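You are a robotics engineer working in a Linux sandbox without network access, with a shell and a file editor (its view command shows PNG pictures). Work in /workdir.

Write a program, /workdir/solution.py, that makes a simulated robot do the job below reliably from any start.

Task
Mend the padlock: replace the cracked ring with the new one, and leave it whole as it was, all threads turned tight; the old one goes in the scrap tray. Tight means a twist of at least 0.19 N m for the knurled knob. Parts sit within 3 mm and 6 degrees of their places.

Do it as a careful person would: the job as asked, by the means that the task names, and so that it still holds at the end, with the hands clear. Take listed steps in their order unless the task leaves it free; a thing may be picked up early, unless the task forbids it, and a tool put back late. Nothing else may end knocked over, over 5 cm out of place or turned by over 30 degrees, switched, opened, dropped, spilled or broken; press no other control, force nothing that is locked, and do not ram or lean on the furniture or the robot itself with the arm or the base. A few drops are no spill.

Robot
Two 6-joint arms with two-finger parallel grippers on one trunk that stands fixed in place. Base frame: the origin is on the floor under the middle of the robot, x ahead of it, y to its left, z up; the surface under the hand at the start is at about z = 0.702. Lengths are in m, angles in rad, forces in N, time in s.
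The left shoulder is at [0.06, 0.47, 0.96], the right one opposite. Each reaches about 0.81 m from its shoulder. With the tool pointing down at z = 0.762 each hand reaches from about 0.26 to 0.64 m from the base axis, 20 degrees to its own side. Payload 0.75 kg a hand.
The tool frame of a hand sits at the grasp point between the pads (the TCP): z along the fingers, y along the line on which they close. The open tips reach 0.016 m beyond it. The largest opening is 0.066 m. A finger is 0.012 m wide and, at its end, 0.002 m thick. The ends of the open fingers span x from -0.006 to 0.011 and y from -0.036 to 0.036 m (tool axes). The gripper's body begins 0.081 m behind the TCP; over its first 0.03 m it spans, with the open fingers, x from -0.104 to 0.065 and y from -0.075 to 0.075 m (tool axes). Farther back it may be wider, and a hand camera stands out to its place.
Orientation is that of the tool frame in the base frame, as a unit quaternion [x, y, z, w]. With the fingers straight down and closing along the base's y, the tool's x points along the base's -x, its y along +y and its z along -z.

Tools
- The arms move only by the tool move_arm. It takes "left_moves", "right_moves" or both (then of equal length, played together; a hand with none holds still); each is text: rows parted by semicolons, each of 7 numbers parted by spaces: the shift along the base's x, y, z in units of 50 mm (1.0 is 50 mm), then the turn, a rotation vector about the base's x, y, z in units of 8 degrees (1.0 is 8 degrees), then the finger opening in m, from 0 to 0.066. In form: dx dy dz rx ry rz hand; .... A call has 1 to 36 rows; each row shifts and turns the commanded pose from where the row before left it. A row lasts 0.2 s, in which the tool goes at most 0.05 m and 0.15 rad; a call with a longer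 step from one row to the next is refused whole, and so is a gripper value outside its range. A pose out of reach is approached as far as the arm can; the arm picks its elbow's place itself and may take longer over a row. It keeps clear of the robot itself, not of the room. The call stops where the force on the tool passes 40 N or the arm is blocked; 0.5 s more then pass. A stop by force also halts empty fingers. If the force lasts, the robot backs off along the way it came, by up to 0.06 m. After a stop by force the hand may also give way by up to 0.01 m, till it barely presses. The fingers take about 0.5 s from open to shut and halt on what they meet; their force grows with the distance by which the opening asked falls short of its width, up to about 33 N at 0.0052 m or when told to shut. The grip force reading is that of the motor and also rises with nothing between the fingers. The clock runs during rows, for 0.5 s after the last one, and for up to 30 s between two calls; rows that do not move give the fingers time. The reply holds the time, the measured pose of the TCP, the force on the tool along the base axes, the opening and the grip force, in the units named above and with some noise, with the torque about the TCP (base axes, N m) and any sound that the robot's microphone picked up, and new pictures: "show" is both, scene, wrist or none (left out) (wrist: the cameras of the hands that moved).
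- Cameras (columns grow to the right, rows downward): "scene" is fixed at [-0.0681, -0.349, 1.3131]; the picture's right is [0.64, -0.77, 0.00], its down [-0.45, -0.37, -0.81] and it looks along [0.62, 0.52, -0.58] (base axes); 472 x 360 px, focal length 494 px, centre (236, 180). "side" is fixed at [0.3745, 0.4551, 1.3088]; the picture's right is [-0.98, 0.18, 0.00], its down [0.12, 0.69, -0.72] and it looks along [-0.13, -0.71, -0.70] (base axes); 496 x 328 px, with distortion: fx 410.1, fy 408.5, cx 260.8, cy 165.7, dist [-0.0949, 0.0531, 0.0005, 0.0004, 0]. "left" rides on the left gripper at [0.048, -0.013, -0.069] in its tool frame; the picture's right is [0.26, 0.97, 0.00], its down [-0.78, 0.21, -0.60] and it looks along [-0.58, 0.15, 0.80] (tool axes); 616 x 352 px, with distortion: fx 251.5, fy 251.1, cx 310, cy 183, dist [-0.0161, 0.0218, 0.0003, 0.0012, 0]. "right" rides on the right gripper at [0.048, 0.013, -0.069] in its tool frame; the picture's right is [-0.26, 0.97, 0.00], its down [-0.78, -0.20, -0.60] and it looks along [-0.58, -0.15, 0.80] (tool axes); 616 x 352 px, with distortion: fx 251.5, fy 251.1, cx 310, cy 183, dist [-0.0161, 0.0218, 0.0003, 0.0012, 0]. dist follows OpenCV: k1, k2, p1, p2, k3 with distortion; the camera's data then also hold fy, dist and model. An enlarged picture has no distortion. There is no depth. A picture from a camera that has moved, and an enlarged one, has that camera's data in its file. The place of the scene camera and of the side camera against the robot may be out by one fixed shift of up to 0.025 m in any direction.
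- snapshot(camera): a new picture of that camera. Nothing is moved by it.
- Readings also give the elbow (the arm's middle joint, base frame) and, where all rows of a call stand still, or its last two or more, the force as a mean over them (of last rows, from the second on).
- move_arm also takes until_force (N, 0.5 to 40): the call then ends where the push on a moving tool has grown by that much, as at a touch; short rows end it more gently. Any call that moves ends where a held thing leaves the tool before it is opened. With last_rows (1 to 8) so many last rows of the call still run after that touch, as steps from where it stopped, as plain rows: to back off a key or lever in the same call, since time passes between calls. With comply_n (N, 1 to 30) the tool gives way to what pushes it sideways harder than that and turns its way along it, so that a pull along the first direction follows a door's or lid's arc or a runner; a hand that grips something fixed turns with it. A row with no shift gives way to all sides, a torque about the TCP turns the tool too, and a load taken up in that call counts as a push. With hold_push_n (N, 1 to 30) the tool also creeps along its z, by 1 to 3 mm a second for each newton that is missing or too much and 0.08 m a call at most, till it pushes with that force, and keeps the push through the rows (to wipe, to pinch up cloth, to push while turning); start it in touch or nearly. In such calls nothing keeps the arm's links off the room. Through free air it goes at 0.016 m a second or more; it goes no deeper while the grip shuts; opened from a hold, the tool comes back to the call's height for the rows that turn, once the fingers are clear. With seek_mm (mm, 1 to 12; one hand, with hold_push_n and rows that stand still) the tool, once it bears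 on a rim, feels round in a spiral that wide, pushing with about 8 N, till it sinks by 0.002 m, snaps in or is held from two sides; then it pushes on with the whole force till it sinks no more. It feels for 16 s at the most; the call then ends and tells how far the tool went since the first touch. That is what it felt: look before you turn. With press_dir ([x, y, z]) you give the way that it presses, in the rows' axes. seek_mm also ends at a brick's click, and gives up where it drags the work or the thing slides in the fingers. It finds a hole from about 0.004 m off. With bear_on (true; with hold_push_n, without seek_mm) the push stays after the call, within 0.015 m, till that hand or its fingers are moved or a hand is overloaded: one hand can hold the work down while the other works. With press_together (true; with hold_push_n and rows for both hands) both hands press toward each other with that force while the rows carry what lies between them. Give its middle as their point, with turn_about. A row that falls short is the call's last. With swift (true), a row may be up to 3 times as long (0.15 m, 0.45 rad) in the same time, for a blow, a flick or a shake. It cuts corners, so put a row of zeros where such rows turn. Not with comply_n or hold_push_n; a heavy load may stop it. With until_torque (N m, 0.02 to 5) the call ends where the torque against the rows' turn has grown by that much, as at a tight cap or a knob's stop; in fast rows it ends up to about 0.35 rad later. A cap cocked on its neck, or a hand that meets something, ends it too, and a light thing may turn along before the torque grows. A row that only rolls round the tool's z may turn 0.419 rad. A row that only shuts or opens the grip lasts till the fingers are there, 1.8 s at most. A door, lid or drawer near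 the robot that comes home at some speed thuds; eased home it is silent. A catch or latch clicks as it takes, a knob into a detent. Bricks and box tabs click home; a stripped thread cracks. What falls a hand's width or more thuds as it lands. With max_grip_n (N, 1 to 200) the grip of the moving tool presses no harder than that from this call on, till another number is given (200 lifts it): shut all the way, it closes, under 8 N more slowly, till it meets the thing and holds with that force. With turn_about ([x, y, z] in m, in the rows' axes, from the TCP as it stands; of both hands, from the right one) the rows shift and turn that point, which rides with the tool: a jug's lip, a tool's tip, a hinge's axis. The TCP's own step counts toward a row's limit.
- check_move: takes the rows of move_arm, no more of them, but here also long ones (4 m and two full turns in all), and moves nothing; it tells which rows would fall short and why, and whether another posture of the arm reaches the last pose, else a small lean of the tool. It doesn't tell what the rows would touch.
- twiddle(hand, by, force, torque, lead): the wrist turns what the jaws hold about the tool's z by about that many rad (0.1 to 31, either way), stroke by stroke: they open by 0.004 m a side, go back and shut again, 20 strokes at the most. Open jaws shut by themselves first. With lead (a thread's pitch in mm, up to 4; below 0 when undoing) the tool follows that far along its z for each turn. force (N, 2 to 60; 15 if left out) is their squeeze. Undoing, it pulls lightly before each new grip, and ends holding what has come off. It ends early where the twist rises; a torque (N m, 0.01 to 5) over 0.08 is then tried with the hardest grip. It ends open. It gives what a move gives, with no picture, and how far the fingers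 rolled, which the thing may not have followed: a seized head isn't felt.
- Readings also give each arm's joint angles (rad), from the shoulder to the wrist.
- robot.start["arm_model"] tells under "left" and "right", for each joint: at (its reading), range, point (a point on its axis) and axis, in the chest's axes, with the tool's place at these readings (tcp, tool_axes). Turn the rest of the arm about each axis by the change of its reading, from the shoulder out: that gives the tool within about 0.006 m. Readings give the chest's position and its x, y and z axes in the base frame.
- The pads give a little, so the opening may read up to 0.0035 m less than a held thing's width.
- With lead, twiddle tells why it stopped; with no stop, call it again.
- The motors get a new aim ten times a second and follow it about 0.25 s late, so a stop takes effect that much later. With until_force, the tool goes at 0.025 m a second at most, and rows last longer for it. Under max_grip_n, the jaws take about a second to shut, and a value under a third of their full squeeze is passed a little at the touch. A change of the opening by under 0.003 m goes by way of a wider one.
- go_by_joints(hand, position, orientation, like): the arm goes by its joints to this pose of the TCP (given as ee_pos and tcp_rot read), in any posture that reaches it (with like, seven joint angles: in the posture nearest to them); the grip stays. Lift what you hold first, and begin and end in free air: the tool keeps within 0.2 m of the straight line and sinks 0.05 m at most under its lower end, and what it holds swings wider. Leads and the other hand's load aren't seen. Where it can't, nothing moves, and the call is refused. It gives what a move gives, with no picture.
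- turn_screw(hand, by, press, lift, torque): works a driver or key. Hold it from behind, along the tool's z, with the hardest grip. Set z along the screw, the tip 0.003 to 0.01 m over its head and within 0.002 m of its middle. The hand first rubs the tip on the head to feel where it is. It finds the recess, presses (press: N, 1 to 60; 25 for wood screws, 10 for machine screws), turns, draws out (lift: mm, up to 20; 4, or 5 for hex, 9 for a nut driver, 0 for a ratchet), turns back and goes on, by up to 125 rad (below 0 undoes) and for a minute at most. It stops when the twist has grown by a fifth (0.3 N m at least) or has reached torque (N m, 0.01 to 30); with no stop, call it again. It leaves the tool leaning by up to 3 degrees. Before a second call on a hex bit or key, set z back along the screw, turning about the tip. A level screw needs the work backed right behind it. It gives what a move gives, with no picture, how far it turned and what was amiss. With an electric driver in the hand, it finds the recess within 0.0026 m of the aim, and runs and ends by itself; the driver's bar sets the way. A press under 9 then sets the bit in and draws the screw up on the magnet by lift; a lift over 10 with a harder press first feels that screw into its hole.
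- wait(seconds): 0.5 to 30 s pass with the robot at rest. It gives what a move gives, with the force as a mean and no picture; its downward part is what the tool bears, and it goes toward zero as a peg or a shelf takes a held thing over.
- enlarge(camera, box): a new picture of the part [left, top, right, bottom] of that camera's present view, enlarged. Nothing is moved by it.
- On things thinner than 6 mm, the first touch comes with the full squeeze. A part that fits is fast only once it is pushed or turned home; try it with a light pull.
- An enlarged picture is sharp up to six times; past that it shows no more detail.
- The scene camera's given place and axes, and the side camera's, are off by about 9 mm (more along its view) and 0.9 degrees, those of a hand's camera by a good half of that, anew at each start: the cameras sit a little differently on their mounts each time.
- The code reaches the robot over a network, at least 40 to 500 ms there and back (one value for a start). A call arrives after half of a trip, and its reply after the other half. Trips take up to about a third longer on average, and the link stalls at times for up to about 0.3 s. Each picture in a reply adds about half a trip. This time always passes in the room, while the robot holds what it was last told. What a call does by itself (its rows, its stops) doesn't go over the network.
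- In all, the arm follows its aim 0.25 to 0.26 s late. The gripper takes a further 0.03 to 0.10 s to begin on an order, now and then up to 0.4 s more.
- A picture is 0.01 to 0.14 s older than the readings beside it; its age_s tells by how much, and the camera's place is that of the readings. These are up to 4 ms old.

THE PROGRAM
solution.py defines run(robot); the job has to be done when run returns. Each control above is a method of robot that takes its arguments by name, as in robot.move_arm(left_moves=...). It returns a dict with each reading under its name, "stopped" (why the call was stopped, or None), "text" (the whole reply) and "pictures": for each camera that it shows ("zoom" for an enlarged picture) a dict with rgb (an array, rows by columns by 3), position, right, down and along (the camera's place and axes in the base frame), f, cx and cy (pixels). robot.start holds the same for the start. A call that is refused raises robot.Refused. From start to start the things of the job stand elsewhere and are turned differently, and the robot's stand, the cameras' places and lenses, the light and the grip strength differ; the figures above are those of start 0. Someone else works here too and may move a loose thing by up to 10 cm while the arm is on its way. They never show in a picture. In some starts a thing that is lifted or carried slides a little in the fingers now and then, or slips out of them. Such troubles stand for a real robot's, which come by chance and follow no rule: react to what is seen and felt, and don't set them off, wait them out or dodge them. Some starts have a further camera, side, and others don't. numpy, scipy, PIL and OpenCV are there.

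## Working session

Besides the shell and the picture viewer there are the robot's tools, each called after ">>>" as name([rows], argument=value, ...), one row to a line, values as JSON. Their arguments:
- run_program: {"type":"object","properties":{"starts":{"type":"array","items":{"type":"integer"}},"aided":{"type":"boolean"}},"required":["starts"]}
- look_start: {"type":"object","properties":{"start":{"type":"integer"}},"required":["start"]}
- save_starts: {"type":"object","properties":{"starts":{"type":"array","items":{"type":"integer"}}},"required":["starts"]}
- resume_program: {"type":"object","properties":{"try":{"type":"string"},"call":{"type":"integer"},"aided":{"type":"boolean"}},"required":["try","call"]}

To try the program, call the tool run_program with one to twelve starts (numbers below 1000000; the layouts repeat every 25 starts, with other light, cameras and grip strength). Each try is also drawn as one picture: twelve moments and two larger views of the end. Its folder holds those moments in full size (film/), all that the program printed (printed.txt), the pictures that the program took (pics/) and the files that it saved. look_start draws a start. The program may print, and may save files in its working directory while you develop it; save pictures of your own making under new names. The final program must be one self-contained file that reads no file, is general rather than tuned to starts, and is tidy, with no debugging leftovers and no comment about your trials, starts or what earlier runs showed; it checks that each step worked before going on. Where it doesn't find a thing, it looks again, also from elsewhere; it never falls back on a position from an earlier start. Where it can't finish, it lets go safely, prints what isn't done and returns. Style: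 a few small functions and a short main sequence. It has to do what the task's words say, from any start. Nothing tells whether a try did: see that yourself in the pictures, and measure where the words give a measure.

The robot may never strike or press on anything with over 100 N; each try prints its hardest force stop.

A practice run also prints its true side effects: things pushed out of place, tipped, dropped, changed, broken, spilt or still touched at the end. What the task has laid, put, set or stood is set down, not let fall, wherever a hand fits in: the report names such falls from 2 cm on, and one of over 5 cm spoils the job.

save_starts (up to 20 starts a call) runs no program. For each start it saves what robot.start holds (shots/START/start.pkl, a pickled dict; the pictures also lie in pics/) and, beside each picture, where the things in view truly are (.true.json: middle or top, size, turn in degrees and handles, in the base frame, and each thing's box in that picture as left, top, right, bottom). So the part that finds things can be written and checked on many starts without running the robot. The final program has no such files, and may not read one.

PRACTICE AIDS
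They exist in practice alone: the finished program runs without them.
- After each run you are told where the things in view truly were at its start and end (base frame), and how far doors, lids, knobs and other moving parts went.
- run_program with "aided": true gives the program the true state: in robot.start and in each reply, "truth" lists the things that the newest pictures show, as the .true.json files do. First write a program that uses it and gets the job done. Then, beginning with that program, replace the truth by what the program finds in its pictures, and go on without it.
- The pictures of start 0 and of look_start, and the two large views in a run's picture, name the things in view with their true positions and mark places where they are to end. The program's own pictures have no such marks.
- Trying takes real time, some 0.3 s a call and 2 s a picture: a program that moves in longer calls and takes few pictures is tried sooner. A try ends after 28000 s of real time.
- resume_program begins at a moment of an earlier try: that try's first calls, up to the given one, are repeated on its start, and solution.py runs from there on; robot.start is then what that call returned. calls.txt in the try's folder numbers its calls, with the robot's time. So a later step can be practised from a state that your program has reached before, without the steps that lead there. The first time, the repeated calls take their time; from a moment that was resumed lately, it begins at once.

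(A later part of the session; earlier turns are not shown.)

```bash
cd /workdir && wc dev/p[0-9]_*.py && cat dev/p1_shapes.py dev/p2_vision.py
```

```text
  147  1039  6483 dev/p1_shapes.py
  229  1743 12858 dev/p2_vision.py
  254  1659 13211 dev/p3_arm.py
  303  2102 16660 dev/p4_bench.py
  371  1885 15273 dev/p5_job.py
 1304  8428 64485 total
"""Mend the letter padlock: knob off, end plate off, change the top ring, end plate on, knob on and tight.

Unless said otherwise, poses are in the board's frame: the origin on its top under the spindle, x toward the pin."""
import functools
import itertools

import cv2
import numpy as np
from numpy.linalg import inv, norm
from scipy.spatial import ConvexHull
from scipy.spatial.transform import Rotation

MM, DEG, QUARTER = 0.001, np.pi / 180, np.pi / 2
OPEN = 0.066


class Trouble(Exception):
    """A step did not work."""


# ---------------------------------------------------------------- poses and shapes

def pose(shift=(0, 0, 0), turn=(0, 0, 0)):
    """4x4 pose from a shift and a rotation vector."""
    T = np.eye(4)
    T[:3, :3], T[:3, 3] = cv2.Rodrigues(np.array(turn, float))[0], shift
    return T


def carry(T, points):
    return np.asarray(points) @ T[:3, :3].T + T[:3, 3]


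def gap(a, b):
    """Shift and rotation vector that lead from pose a to pose b."""
    return np.r_[b[:3, 3] - a[:3, 3], Rotation.from_matrix(b[:3, :3] @ a[:3, :3].T).as_rotvec()]


def moved(T, step):
    """Pose T shifted, and turned about its own origin, by a step as gap gives it."""
    out = pose(turn=step[3:]) @ T
    out[:3, 3] = T[:3, 3] + step[:3]
    return out


def raised(T, height):
    return pose([0, 0, height]) @ T


def spun(angle):
    return pose(turn=[0, 0, angle])


def pitched(angle):
    return pose(turn=[0, angle, 0])


def lean(T):
    return np.arccos(np.clip(T[..., 2, 2], -1, 1))


def spread(*sigmas):
    return np.diag(np.square(sigmas))


def ramp(value, low, high):
    return np.clip((value - low) / (high - low), 0, 1)


def loop(x0, x1, half, radius, z):
    """Outline of a rectangle with rounded corners at height z; sizes in mm."""
    corners = [(x1 - radius, half - radius), (x0 + radius, half - radius),
               (x0 + radius, radius - half), (x1 - radius, radius - half)]
    return np.array([[x + radius * np.cos(a), y + radius * np.sin(a), z] for k, (x, y) in enumerate(corners)
                     for a in np.linspace(k, k + 1, 11) * np.pi / 2]) * MM


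def circle(radius, z, x=0):
    return loop(x - radius, x + radius, radius, radius, z)


TINTS = {
    'wood': lambda r, g, b: np.maximum(ramp(r - b, 25, 45) * ramp(g - b - .3 * (r - b), 0, 8) * ramp(g / r, 1.1, 1.03)
                                       * ramp(b / r, .17, .3), ramp(np.minimum(r, g), 185, 205)),
    'brass': lambda r, g, b: ramp(r, 35, 60) * ramp(g / r, .4, .5) * ramp(g / r, 1.05, .95) * ramp(b / r, .36, .24),
    'blue': lambda r, g, b: ramp(b / g, 1.15, 1.4) * ramp(b / r, 1.05, 1.4),
    'red': lambda r, g, b: ramp(r / g, 1.2, 1.45) * ramp(g - b - .3 * (r - b), 4, -4),
    'steel': lambda r, g, b: ramp(g / r, .5, .62) * ramp(g / r, 1.3, 1.1) * ramp(b / r, .2, .35) * ramp(b / r, 1.4, 1.15),
    'dark': lambda r, g, b: ramp(r, 110, 60),
    'any': lambda r, g, b: 0 * r + .5,
}


class Shape:
    """A convex body, which in pictures may consist of several convex parts.

    Rims are further edges, each with +1 if it shows whole from above, -1 if from below, else 0. Edges are looked for
    only above the given z; on a body with two faces, above means toward the camera."""

    def __init__(self, tint, layers, rims=(), above=-1.0, parts=()):
        self.tint, self.points, self.rims, self.above, self.parts = tint, np.vstack(layers), rims, above, parts or [self]
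        self.planes = np.unique(ConvexHull(self.points).equations.round(6), axis=0)
        self.size, self.core = np.ptp(self.points, axis=0), self.points * [0.62, 0.62, 0]

    def beyond(self, T, points):
        """How far each point lies outside each face of the body at pose T."""
        return carry(inv(T), points) @ self.planes[:, :3].T + self.planes[:, 3]


def distance(points, bodies):
    """Distance of each point from the nearest of the bodies, each a shape with its pose."""
    return np.min([shape.beyond(T, points).max(axis=-1) for shape, T, *_ in bodies], axis=0)


def box(xs, ys, zs):
    return Shape('any', [[[x * MM, y * MM, z * MM] for x in xs for y in ys for z in zs]])


BOARD = Shape('wood', [loop(-85, 85, 170, 0, z) for z in (-10, 0)])
BOARD_TOP = Shape('wood', [BOARD.points], [(loop(-18.5, 56.6, 18.5, 0, 9.5), 1)], above=-0.1 * MM)
POCKET = box((-36, 73), (-36, 36), (0, 9.5))
GROUND = [(shape, np.eye(4)) for shape in (POCKET, BOARD, box((-900, 900), (-900, 900), (-200, -10)))]
TRAY = Shape('red', [loop(-42.5, 42.5, 37.5, 5, z) for z in (-11, 11)])
TRAY_WALLS = [box((39.5 * s, 42.5 * s), (-37.5, 37.5), (-11, 11)) for s in (1, -1)] + [
    box((-42.5, 42.5), (34.5 * s, 37.5 * s), (-11, 11)) for s in (1, -1)] + [box((-42.5, 42.5), (-37.5, 37.5), (-11, -7))]
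STUD_TOP = 79 * MM
FRAME = [Shape('brass', [loop(-17.8, 55.8, 17.8, 11.4, z) for z in (9.5, 12)], above=11 * MM),
         Shape('any', [circle(17.7, 12), circle(17.7, 46.8), circle(16.5, 48)], above=13 * MM),
         Shape('any', [circle(6, z, 44) for z in (12, 61)], above=13 * MM),
         Shape('any', [circle(2.9, z, 44) for z in (61, 69)], above=62 * MM),
         Shape('any', [circle(6, z) for z in (48, 61)], above=49 * MM),
         Shape('any', [circle(3.8, 61), circle(3.8, 77.7), circle(2.7, 79)], above=62 * MM)]
RING = Shape('blue', [circle(r, z * s) for r, z in ((17.7, 4.8), (16.5, 6)) for s in (1, -1)],
             [(circle(r, 4.8 * s)[::way], s) for r, way in ((7.2, 1), (17.7, -1)) for s in (1, -1)], 4 * MM)
PLATE = Shape('brass', [loop(-36.8, 36.8, 17.8, 11.4, z) for z in (-4, 4)],
              [(circle(4.4, 4 * s, x), s) for x in (25, -19) for s in (1, -1)])
HEAD = Shape('any', [circle(r, z) for r, z in ((9.4, -4.6), (13.5, -2.6), (13.5, 7.8), (10.75, 11))],
             [(circle(r, z), up) for r, z, up in ((9.4, -4.6, 0), (13.5, -2.6, 0), (13.5, 7.8, 0), (10.75, 11, 1))])
NECK = Shape('any', [circle(9, -11), circle(9, -4.6)], [(circle(r, -11), -1) for r in (9, 4.2)])
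KNOB = Shape('steel', [HEAD.points[44:], circle(9, -11)], parts=[HEAD, NECK])
FINGERS = [Shape('dark', [np.array([[9, -.08, 16], [9, 1.6, 16], [-1.05, -.08, 16], [-1.05, 1.6, 16], [18.75, 4.5, -34],
                                    [18.75, 23.75, -34], [-17.8, 4.5, -34], [-30, 24, -34]]) * [MM, s * MM, MM]],
                 above=-6 * MM) for s in (1, -1)]
KNUCKLES = [Shape('dark', [[[x * MM, s * y * MM, z * MM] for y in (3, 26) for x, z in
                            ((19, -32), (28, -38), (31, -47), (27, -80), (-36, -80), (-36, -40))]]) for s in (1, -1)]


# ---------------------------------------------------------------- pictures

PAR = [0.3, 2, 0.8]
class Picture:
    """An undistorted picture with its camera's pose and the bodies (shape, pose, margin) that stand in its view."""

    def __init__(self, data):
        rgb, self.f, self.bodies, self.earlier, self.streaks = data['rgb'], data['f'], [], None, {}
        self.centre, self.size = np.array([data['cx'], data['cy']]) - 0.5, np.array(rgb.shape[1::-1])
        if 'dist' in data:
            lens = np.array([[self.f, 0, self.centre[0]], [0, self.f, self.centre[1]], [0, 0, 1]])
            rgb = cv2.undistort(rgb, lens, np.array(data['dist']))
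        self.rgb = cv2.GaussianBlur(rgb.astype(np.float32), (0, 0), 0.6)
        axes = np.array([data['right'], data['down'], data['along']]).T
        self.pose = pose(data['position'], Rotation.from_matrix(axes).as_rotvec())

    def project(self, points):
        seen = carry(inv(self.pose), points)
        return seen[..., :2] / np.maximum(seen[..., 2:], 2 * MM) * self.f + self.centre

    def colours(self, pixels):
        pixels = np.clip(pixels, 0, self.size - 1).astype(np.float32)
        return cv2.remap(self.rgb, pixels, None, cv2.INTER_LINEAR)

    def clear(self, points, bodies):
        """Whether none of the bodies stands between the camera and each of the points."""
        clear = np.ones(points.shape[:-1], bool)
        for shape, T, margin in bodies:
            eye = shape.beyond(T, self.pose[:3, 3])
            closing = eye - shape.beyond(T, points[clear]) + 1e-12
            crossing = (eye - margin) / closing
            enters = np.where(closing > 0, crossing, 0).max(axis=-1, initial=0)
            clear[clear] = enters > np.where(closing < 0, crossing, 1).min(axis=-1, initial=1)
        return clear

    def sees(self, points, more=()):
        """Whether the points are in the picture with no body before them."""
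        seen = (abs(self.project(points) - self.size / 2) < self.size / 2 - 3).all(axis=-1)
        seen[seen] = self.clear(points[seen], [*self.bodies, *more])
        return seen

    def agreement(self, pixels, normals, blur):
        """How clearly, from -1 to 1, edges run through the pixels across the normals, the picture being blurred that much."""
        blur = 1.3 ** round(np.log(max(blur, 0.7)) / np.log(1.3))
        if blur not in self.streaks:
            smooth = cv2.GaussianBlur(np.sqrt(self.rgb + 10), (0, 0), blur) * blur
            slope = cv2.Sobel(smooth, -1, 1, 0) + 1j * cv2.Sobel(smooth, -1, 0, 1)
            self.streaks[blur] = (slope ** 2).sum(axis=2) / ((abs(slope) ** 2).sum(axis=2) + PAR[1])
        column, row = np.moveaxis(np.clip(np.rint(pixels), 0, self.size - 1).astype(int), -1, 0)
        return (self.streaks[blur][row, column] @ (normals @ [1, -1j]) ** 2).real / (len(normals) + 5)

    def changed(self, points):
        """How much, from 0 to 1, the points look different from what an earlier picture from the same place showed."""
        if self.earlier is None:
            return 0
        now, pixels = self.colours(self.project(points)), self.earlier.project(points)
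        differences = [norm(np.sqrt(now + 10) - np.sqrt(self.earlier.colours(pixels + shift) + 10), axis=-1)
                       for shift in itertools.product((-1, 0, 1), repeat=2)]
        return ramp(np.min(differences, axis=0), 0.8, 2.5) * self.earlier.sees(points)


def tinted(name, colours):
    return TINTS[name](*np.moveaxis(colours + 4, -1, 0))


def trace(pic, T, path, side=1):
    """Points every few pixels round a closed path on a thing at pose T, with their normals in the picture."""
    path = np.vstack([path, path[0]])
    steps = np.diff(pic.project(carry(T, path)), axis=0)
    run = np.r_[0, np.cumsum(np.minimum(norm(steps, axis=1), 900) + 1e-9)]
    at = np.arange(0.5, run[-1], min(4, run[-1] / 24 + 0.1))
    normals = steps[np.searchsorted(run, at) - 1] @ [[0, -side], [side, 0]]
    return np.array([np.interp(at, run, c) for c in path.T]).T, normals / (norm(normals, axis=1)[:, None] + 1e-12)


def outline(pic, T, shape):
    """Points on the silhouette and the facing rims of a shape at pose T, with normals that lead out of it."""
    eye, rows = (inv(T) @ pic.pose)[:3, 3], []
    for part in shape.parts:
        order = cv2.convexHull(pic.project(carry(T, part.points)).astype(np.float32), returnPoints=False)[:, 0]
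        face = round(eye[2] / norm(eye)) if len(part.rims) > 1 else 1
        for path, up in (part.points[order], None), *part.rims:
            points, normals = trace(pic, T, path, up or 1)
            screens = [(other, T, 0.3 * MM) for other in shape.parts if other is not part]
            screens += [] if up is None or (eye[2] - path[0, 2]) * up > 0 else [(part, T, -0.05 * MM)]
            keep = ((points[:, 2] * face > part.above) | (face == 0)) & pic.clear(carry(T, points), screens)
            rows.append(np.hstack([carry(T, points), normals])[keep])
    return np.hsplit(np.vstack(rows), [3])


def edges(pic, tint, pixels, normals, reach):
    """Offsets along the normals of the best edge within reach (pixels), and whether there is one."""
    along = np.arange(-reach - 2, reach + 2.1, 0.5)
    lines = pixels[:, None] + along[:, None] * normals[:, None]
    across = (normals @ [[0, 1], [-1, 0]])[:, None]
    colour = sum(pic.colours(lines + k * across) for k in (-1, 0, 1)) / 3
    slope, inside = norm(colour[:, 5:-3] - colour[:, 3:-5], axis=2), tinted(tint, colour)
    peak = (slope >= np.roll(slope, 1, 1)) & (slope >= np.roll(slope, -1, 1)) & (slope > 6)
    peak[:, [0, -1]] = False
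    near = np.exp(-(along[4:-4] / reach) ** 2)
    score = peak * np.sqrt(slope) * near * (0.1 + inside[:, :-8]) * (1.4 - inside[:, 8:])
    row, best = np.arange(len(score)), np.maximum(score.argmax(axis=1), 1)
    a, b, c = (slope[row, best + k] for k in (-1, 0, 1))
    return along[4 + best] + np.clip(0.25 * (a - c) / (a - 2 * b + c - 1e-6), -.5, .5), score.max(axis=1) > 0


def sightings(pic, pieces, reach):
    """Visible outline points of shapes at their poses, with normals, the offsets of their edges and which have one."""
    rows = [np.zeros((0, 7))]
    for shape, T in pieces:
        points, normals = outline(pic, T, shape)
        keep = pic.sees(points, [(other, at, 0.3 * MM) for other, at in pieces if other is not shape])
        if keep.any():
            found = edges(pic, shape.tint, pic.project(points[keep]), normals[keep], reach)
            rows.append(np.column_stack([points[keep], normals[keep], *found]))
    rows = np.vstack(rows)
    return rows[:, :3], rows[:, 3:5], rows[:, 5], rows[:, 6] > 0


def fit(pic, pieces, T, doubt, reach, step=np.zeros(6)):
    """Fit a thing (shapes with their poses on it) to the picture's edges. T and the covariance doubt are the guess.

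    Gives the step from T in the thing's own frame, the covariance that is left and the share of its outline found."""
    left, share, grain = doubt, 0.0, max(1, pic.f / 400)
    for reach in grain * np.geomspace(reach, 2.5, 2 + int(2 * np.log(reach / 2.5))):
        now = T @ pose(step[:3], step[3:])
        points, normals, offset, found = sightings(pic, [(shape, now @ at) for shape, at in pieces], reach)
        if len(points) < 12:
            return step, doubt, 0.0
        pixels = pic.project(points)
        nudges = [T @ pose(s[:3], s[3:]) @ inv(now) for s in step + 1e-5 * np.eye(6)]
        slopes = np.array([((pic.project(carry(n, points)) - pixels) * normals).sum(1) for n in nudges]).T / 1e-5
        wanted = offset + slopes @ step
        for width in reach * np.array([1, .6, .4, .3, .3]):
            weight = found / (1 + ((wanted - slopes @ step) / width) ** 2) ** 2 / (0.8 + reach / 8) ** 2
            left = inv(inv(doubt) + slopes.T @ (slopes * weight[:, None]))
            step = left @ slopes.T @ (weight * wanted)
        good = found & (abs(wanted - slopes @ step) < 1.2 * grain)
        share = good.sum() / (len(good) + 5)
    DEBUG(pic, pixels, good)  #dev
    return step, left, share


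def square(half, cell):
    """Points of a level grid round the origin."""
    count = int(half / cell)
    return np.mgrid[-count:count + 1, -count:count + 1, :1][..., 0].transpose(1, 2, 0) * cell


def match(pics, shape, centre, half, turns):
    """Level poses within half (x, y) of the centre at which the shape stands out by its tint or as a change, best first."""
    def mean(area):
        sums = [cv2.filter2D(layer, -1, area / area.sum())[near] for layer in (votes, views)]
        return sums[0] / (sums[1] + 0.5)

    cell, rim, radius = shape.size[0] / 60 + MM, shape.size[1] / 6, norm(shape.size[:2]) / 2
    grid, around = square(max(half) + radius + rim, cell) + centre, square(radius + rim, cell)
    near, top = (abs(grid - centre)[..., :2] < half).all(axis=-1), grid + [0, 0, shape.points[:, 2].max()]
    votes, views, scores = 0.0, 0.0, []
    for pic in pics:
        colours, seen = pic.colours(pic.project(top)), pic.sees(top)
        more = tinted('red', colours) + 3 * tinted('brass', colours) if shape is BOARD else 2 * pic.changed(top)
        votes, views = votes + (2 * tinted(shape.tint, colours) + more - 1) * seen, views + seen
    for turn in turns:
        out = shape.beyond(raised(spun(turn), MM), around).max(axis=-1)
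        scores.append((mean(out < 0) - mean((out >= 0) & (out < rim))) / 2)
    scores, spots = np.array(scores), grid[near]
    while scores.max() > 0.12:
        turn, spot = np.unravel_index(scores.argmax(), scores.shape)
        NOTE('match', thing=shape.tint, score=scores.max(), T=pose(spots[spot], [0, 0, turns[turn]]))  #dev
        yield pose(spots[spot], [0, 0, turns[turn]])
        scores[:, norm(spots - spots[spot], axis=1) < 1.5 * radius] = 0


def read_letters(pic, T, known):
    """The pose T of a ring, turned so that the letters A to H run upright from its x axis; None if they can't be read.

    If they are known to do so roughly, less of them has to be made out."""
    def strokes(band):
        return cv2.GaussianBlur(band, (0, 0), 1) - cv2.blur(np.tile(band, 3), (21, 1))[:, 360:720]

    def likeness(flip, turn):
        wanted = np.roll(np.rot90(letters, 2 * flip), turn, 1) * seen
        expected = known and not flip and abs(turn) < 20
        enough = seen.mean() > (0.1 if expected else 0.19)
        return enough * (shown * wanted).sum() / (norm(shown) * norm(wanted) + 1e-6) + 0.12 * expected

    angle, z = np.meshgrid(np.arange(360) * DEG, np.linspace(4.1, -4.1, 28) * MM)
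    outward = np.dstack([np.cos(angle), np.sin(angle), 0 * z])
    points = carry(T, outward * RING.size[0] / 2 + z[..., None] * [0, 0, 1])
    rays = pic.pose[:3, 3] - points
    seen = pic.sees(points) & ((outward @ T[:3, :3].T * rays).sum(axis=2) > 0.15 * norm(rays, axis=2))
    letters = np.zeros(z.shape, np.float32)
    for k, letter in enumerate('ABCDEFGH'):
        cv2.putText(letters, letter, (45 * k + 11, 24), cv2.FONT_HERSHEY_SIMPLEX, 1, 1, 4)
    letters, shown = strokes(letters), strokes(pic.colours(pic.project(points))[..., 1]) * seen
    score, flip, turn = max((likeness(flip, turn), flip, turn) for flip in (0, 1) for turn in range(-180, 180))
    NOTE('letters', score=float(score), flip=flip, turn=turn, seen=seen.mean())  #dev
    return T @ spun(turn * DEG) @ pose(turn=[flip * np.pi, 0, 0]) if score > 0.62 else None


def credit(pic, shape, T, blur=0.3 * MM, shifts=np.zeros((1, 3))):
    """How well, up to 1, the picture shows the edges and the tint of a shape at pose T, for each of some small shifts."""
    (points, normals), core = outline(pic, T, shape), carry(T, shape.core[::4])
    seen, core = pic.sees(points), core[pic.sees(core)]
    if not len(core) or not seen.any():
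        return np.zeros(len(shifts))
    some = np.flatnonzero(seen)[::seen.sum() // 150 + 1]
    offsets = (pic.project(T[:3, 3] + shifts) - pic.project(T[:3, 3]))[:, None]
    edge = pic.agreement(pic.project(points[some]) + offsets, normals[some], blur * pic.f / norm(gap(T, pic.pose)[:3]))
    tint = tinted(shape.tint, pic.colours(pic.project(core) + offsets)).mean(axis=1)
    pic.last = edge[0], seen.mean(), tint[0]  #dev
    return edge * ramp(seen.mean(), 0, 0.5) * ramp(tint, -0.5, 0.5)


def slide(pic, shape, T, slack):
    """The pose T, shifted level by up to slack to where the shape shows best."""
    shifts = square(slack, MM).reshape(-1, 3)
    return pose(shifts[credit(pic, shape, T, PAR[2] * MM, shifts).argmax()]) @ T


def refine(pic, shape, T, doubt, reach=8, axes=np.eye(4)):
    """Credit and pose of a shape fitted from the guess T, whose doubt is given along the axes of another pose."""
    about = pose(T[:3, 3] - axes[:3, 3]) @ axes
    step = fit(pic, [(shape, inv(about) @ T)], about, doubt, reach)[0]
    T = about @ pose(step[:3], step[3:]) @ inv(about) @ T
    return credit(pic, shape, T)[0], T
```

```bash
cd /workdir && cat dev/p3_arm.py
```

```text
# ---------------------------------------------------------------- the arm

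DOWN = pose(turn=[0, np.pi, 0])
JOINTS = [0, 1, 3, 4, 5, 6]
FRICTION = np.array([4, 13, 6, 2, 2, 7]) * 0.001        # how far each joint trails its aim, rad
GIVE = np.array([0, -4, -1.8, 0, 0, 0]) * 0.001         # how far it sags under each newton in the hand
JITTER = np.array([0, .6, -1.3, 0, 1, 0])               # how the joints stray together from one move to the next
REACH = 0.6057                                          # shoulder to wrist
FIRST_DOUBT = spread(*[.008] * 3, *[.05] * 3, .02, .02, .01, .003, .003, .1, *[.006] * 3, *[.01] * 3)
HAND = 0.2                                              # wrist to TCP


def hand(tips, yaw=0.0, tilt=0.0):
    """Pose of a tool that points down with its fingertips at a place and its camera looking along yaw."""
    return pose(tips, [0, 0, yaw]) @ pose(turn=[0, -tilt, 0]) @ DOWN @ pose([-3 * MM, 0, -16 * MM])


def fingers(opening, shapes=FINGERS + KNUCKLES):
    return [(shape, pose([0, opening / 2 * (-1) ** k, 0])) for k, shape in enumerate(shapes)]


class Arm:
    """One arm. From its own pictures it learns 18 errors: of its joints, of the board's pose, of its camera's mount."""

    def __init__(self, robot, name):
        self.robot, self.name = robot, name
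        model, chest = robot.start['arm_model'][name], np.array(robot.start['chest position'])
        self.zero, self.limits = np.array(model['at'])[JOINTS], np.array(model['range'])[JOINTS].T
        self.pivots = np.array(model['point'])[JOINTS] + chest
        self.axes = np.array([np.array(model['axis'][j]) / norm(model['axis'][j]) for j in JOINTS])
        self.home = pose(model['tcp'] + chest, Rotation.from_matrix(np.transpose(model['tool_axes'])).as_rotvec())
        self.leftward = np.r_[0, 0, 0, 0, 0, -np.sign(self.axes[5] @ self.home[:3, 2])]
        self.lens = Picture(robot.start['pictures'][name])
        self.take(robot.start)
        self.rough_mount = inv(self.forward(self.read)[0]) @ self.lens.pose
        self.aim, self.grip, self.burden, self.droop = None, OPEN, 0, np.array([0, -.021, -.01, 0, 0, 0])
        self.assume(np.eye(4))

    def assume(self, board):
        """Start learning afresh from a rough pose of the board in the base frame."""
        self.rough_board, self.errors, self.doubt, self.looked = board, np.zeros(18), FIRST_DOUBT, self.read
        self.views, self.viewed = [], []

    @property
    def q(self):
        return self.read + self.errors[:6]

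    @property
    def sag(self):
        return self.droop + self.burden * GIVE

    @property
    def board(self):
        """The board's pose in the base frame."""
        return self.rough_board @ pose(self.errors[6:9], self.errors[9:12])

    @property
    def mount(self):
        return self.rough_mount @ pose(self.errors[12:15], self.errors[15:])

    @property
    def tool(self):
        return self.tool_at(self.q)

    @property
    def shoulder(self):
        return carry(inv(self.board), self.pivots[1])

    def tool_at(self, q):
        return inv(self.board) @ self.forward(q)[0]

    def forward(self, q):
        """Tool pose in the base frame at joint angles q, and the Jacobian there."""
        T, axes, pivots = np.eye(4), [], []
        for axis, pivot, angle in zip(self.axes, self.pivots, q - self.zero):
            axes.append(T[:3, :3] @ axis)
            pivots.append(carry(T, pivot))
            turn = pose(turn=axis * angle)
            turn[:3, 3] = pivot - turn[:3, :3] @ pivot
            T = T @ turn
        T = T @ self.home
        return T, np.hstack([np.cross(axes, T[:3, 3] - pivots), axes]).T

    def stretch(self, tools):
        """Line from the shoulder to the wrist at each tool pose, and how far it goes beyond the arm's reach."""
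        wrist = tools[..., :3, 3] - HAND * tools[..., :3, 2] - self.shoulder
        least_bend = np.maximum(0.175 - wrist[..., 2] / REACH, 0.065)
        return wrist, norm(wrist, axis=-1) - REACH * np.cos(least_bend)

    def inverse(self, T):
        """Joint angles that put the tool at T, leaning it a little at the end of the reach; or None."""
        for _ in range(3):
            wrist, over = self.stretch(T)
            T = moved(T, np.r_[0, 0, 0, np.cross(T[:3, 2], wrist) / REACH * np.clip(over, 0, 5 * MM) / HAND])
        q = np.array([self.zero[0], .5, 1.3, 0, 1.3, 0])
        for _ in range(30):
            now, jacobian = self.forward(q)
            miss = gap(now, self.board @ T)
            if abs(miss).max() < 2e-5:
                return q if (q == np.clip(q, *self.limits * .99)).all() else None
            step = np.linalg.solve(jacobian.T @ jacobian + 1e-6 * np.eye(6), jacobian.T @ miss)
            q = q + step * min(1, 0.5 / abs(step[:5]).max())
            q[2], q[5] = max(q[2], 0.25), (q[5] + np.pi) % (2 * np.pi) - np.pi
        return None

    def reach(self, T):
        q = self.inverse(T)
        if q is None:
            raise Trouble('a pose is out of reach')
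        return q

    def effort(self, tools):
        """How awkward each of the tool poses is; infinite where it is out of reach."""
        (wrist, over), tilt = self.stretch(tools), np.pi - lean(tools)
        roll = np.arctan2((tools[..., :3, 1] * wrist).sum(axis=-1), -(tools[..., :3, 0] * wrist).sum(axis=-1))
        return np.where((over < 0) & (tilt < 50 * DEG) & (abs(roll) < 2.75),
                        tilt + 0.01 * roll ** 2 + 0.7 * ramp(over, -0.035, 0), np.inf)

    def take(self, reply):
        """Take in the readings of a reply; the tool's place refines the joint angles, which come rounded."""
        self.stopped, self.opening = reply['stopped'], reply[self.name + '_opening']
        q = np.array(reply[self.name + '_joint angles'])[JOINTS]
        T, jacobian = self.forward(q)
        self.pull, self.twist = -reply[self.name + '_force'][2], -T[:3, 2] @ reply[self.name + '_wrist_torque']
        miss = reply[self.name + '_ee_pos'] - T[:3, 3]
        self.read = q + jacobian[:3].T @ np.linalg.solve(jacobian[:3] @ jacobian[:3].T + 0.005 * np.eye(3), miss)

    def jump(self, q):
        """Go to joint angles through free air by an absolute command, after which the joints' aim is known."""
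        self.aim = q - self.errors[:6] + self.sag
        T = self.forward(self.aim)[0]
        self.take(self.robot.go_by_joints(hand=self.name, position=T[:3, 3].tolist(),
                                          orientation=Rotation.from_matrix(T[:3, :3]).as_quat().tolist(),
                                          like=np.insert(self.aim, 2, 0).tolist()))

    def send(self, aims, **options):
        """Command a series of joint aims, one row each."""
        for first in range(0, len(aims), 36):
            chunk = [self.aim] + list(aims[first:first + 36])
            poses = [self.forward(q)[0] for q in chunk]
            rows = [np.r_[gap(a, b) / ([.05] * 3 + [8 * DEG] * 3), self.grip] for a, b in zip(poses, poses[1:])]
            text = '; '.join(' '.join('%.5f' % v for v in row) for row in rows)
            self.take(self.robot.move_arm(**{self.name + '_moves': text}, **options))
            self.aim = self.read + self.sag if self.stopped else chunk[-1]
            if self.stopped and 'torque grew' in self.stopped:
                return
            if self.stopped:
                raise Trouble(self.stopped)

    def follow(self, path, free=True):
        """Go along a series of joint angles, leading each joint by its sag and friction. Free moves teach the sag."""
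        steps = np.diff([self.q, *path], axis=0)
        leads = np.sign(steps) * FRICTION * (abs(steps) * len(path) > 0.002)
        self.send(path + leads - self.errors[:6] + self.sag)
        if free:
            lag = self.aim - self.read - self.sag
            self.droop = self.droop + 0.25 * (lag - np.clip(lag - (lag - leads[-1])[4] * JITTER, -FRICTION, FRICTION))
        NOTE('follow', miss=gap(self.tool, self.tool_at(path[-1])), err=path[-1] - self.q, sag=self.sag)  #dev

    def glide(self, T, speed=0.05, free=True):
        """Take the tool straight to T."""
        start = self.tool
        way = gap(start, T)
        count = int(max(norm(way[:3]) / (0.2 * speed), norm(way[3:]) / 0.1)) + 2
        self.follow([self.reach(moved(start, way * (k + 1) / count)) for k in range(count)], free)

    def nudge(self, miss, free=True):
        """Take out a small miss with shoulder and wrist alone, leaning the tool a little: the other joints stray more."""
        step, turn = np.zeros(6), self.board[:3, :3]
        jacobian = self.forward(self.q)[1][np.ix_([0, 1, 2, 5], [1, 3, 4, 5])]
        step[[1, 3, 4, 5]] = np.linalg.solve(jacobian, np.r_[turn @ miss[:3], miss[5]]).clip(-.08, .08)
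        self.follow([self.q + step / 2, self.q + step], free)

    def settle(self, T, within=1.2 * MM, level=2.5 * MM):
        """Take the tool straight to T and go on correcting till it is that near, sideways and in height."""
        for tries in range(14):
            miss, ease = gap(self.tool, T), 1 + 0.1 * max(tries - 4, 0)
            NOTE('settle', miss=miss)  #dev
            miss[2] *= abs(miss[2]) > level * ease
            if norm(miss[3:5]) > 2 * DEG * ease or norm(miss * [1, 1, .5, 0, 0, .06]) > 6 * MM:
                self.glide(T)
            elif miss[2] or norm(miss * [1, 1, 0, 0, 0, .02]) > within * ease:
                self.nudge(miss)
            else:
                return
        if norm(gap(self.tool, T)[:3]) > 4 * MM:
            raise Trouble('something is in the way of the hand')

    def lower(self, T):
        """Feel down to T in short steps, stopping at what is in the way; gives the height that is left."""
        for height in np.arange(-1.5 * MM, self.tool[2, 3] - T[2, 3] - MM, 4 * MM)[::-1]:
            self.nudge(gap(self.tool, raised(T, height)), free=False)
            NOTE('lower', miss=gap(self.tool, raised(T, height)), pull=self.pull)  #dev
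            if self.tool[2, 3] - T[2, 3] > height + 2.5 * MM and self.pull < -2.5:
                break
        NOTE('lowered', miss=gap(self.tool, T))  #dev
        return self.tool[2, 3] - T[2, 3]

    def roll(self, turn, pace=0.41, pressing=False, **options):
        """Roll the wrist to the left, by pace in each row, with the other joints at ease unless pressing."""
        aim = self.aim if pressing else self.read + self.sag
        self.send(np.linspace(aim, aim + turn * self.leftward, int(abs(turn) / pace) + 2), **options)

        self.grip, self.burden = opening, 0
        self.send([self.aim])

    def picture(self, at=None, zoom=1.0):
        """A picture from the hand, enlarged round the point at."""
        size = self.lens.size
        self.lens.pose = self.tool @ self.mount
        middle = size / 2 if at is None else self.lens.project(at)
        corner = np.clip(middle - size / zoom / 2, 0, size - size / zoom)
        box = [int(v) for v in np.r_[corner, corner + size / zoom]]
        pic = Picture(self.robot.enlarge(camera=self.name, box=box)['pictures']['zoom'])
        pic.read, pic.opening = self.read, self.opening
        return self.posed(pic)

    def posed(self, pic, bodies=()):
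        """The picture with its camera's pose and the fingers in its view as they are now believed to have been."""
        tool = self.tool_at(pic.read + self.errors[:6])
        margin = MM + 1.5 * np.sqrt(self.doubt[12, 12])
        pic.pose, pic.bodies = tool @ self.mount, [(s, tool @ at, margin) for s, at in fingers(pic.opening)] + list(bodies)
        return pic

    def learn(self, pic, pieces, eye, reach, scatter=0.0):
        """Correct the errors by a thing's edges, tried from scattered guesses; eye() is the camera's pose against it."""
        errors, effect = self.errors, []
        pic.pose = eye()
        for self.errors in errors + 1e-5 * np.eye(18):
            effect.append(gap(np.eye(4), pic.pose @ inv(eye())) / 1e-5)
        self.errors, effect = errors, np.transpose(effect)
        doubt = effect @ self.doubt @ effect.T + spread(*[0.1 * MM] * 3, *[0.001] * 3)
        shifts = {0, -scatter, scatter}
        fits = [fit(pic, pieces, np.eye(4), doubt, reach, np.r_[x, y, 0, 0, 0, 0]) for x in shifts for y in shifts]
        step, left, share = max(fits, key=lambda found: found[2])
        NOTE('learn', step=step, share=share)  #dev
        if share > 0.7:
            gain = self.doubt @ effect.T @ inv(doubt)
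            self.errors, self.doubt = errors + gain @ step, self.doubt - gain @ (doubt - left) @ gain.T
        return share > 0.7

    def sight_board(self, pic, bodies, reach=8, scatter=0.0):
        travel = min(abs(pic.read - self.looked).max(), 1)
        self.doubt = self.doubt + spread(.002, .003, .003, .004, .004, .004, *[0] * 12) * (0.1 + travel)
        self.looked = pic.read
        return self.learn(self.posed(pic, bodies), [(BOARD if reach > 10 else BOARD_TOP, np.eye(4))],
                          lambda: self.tool_at(pic.read + self.errors[:6]) @ self.mount, reach, scatter)

    def sight_fingers(self, pic, reach=4, scatter=0.0):
        pic.bodies = []
        return self.learn(pic, fingers(pic.opening, FINGERS), lambda: self.mount, reach, scatter)
```

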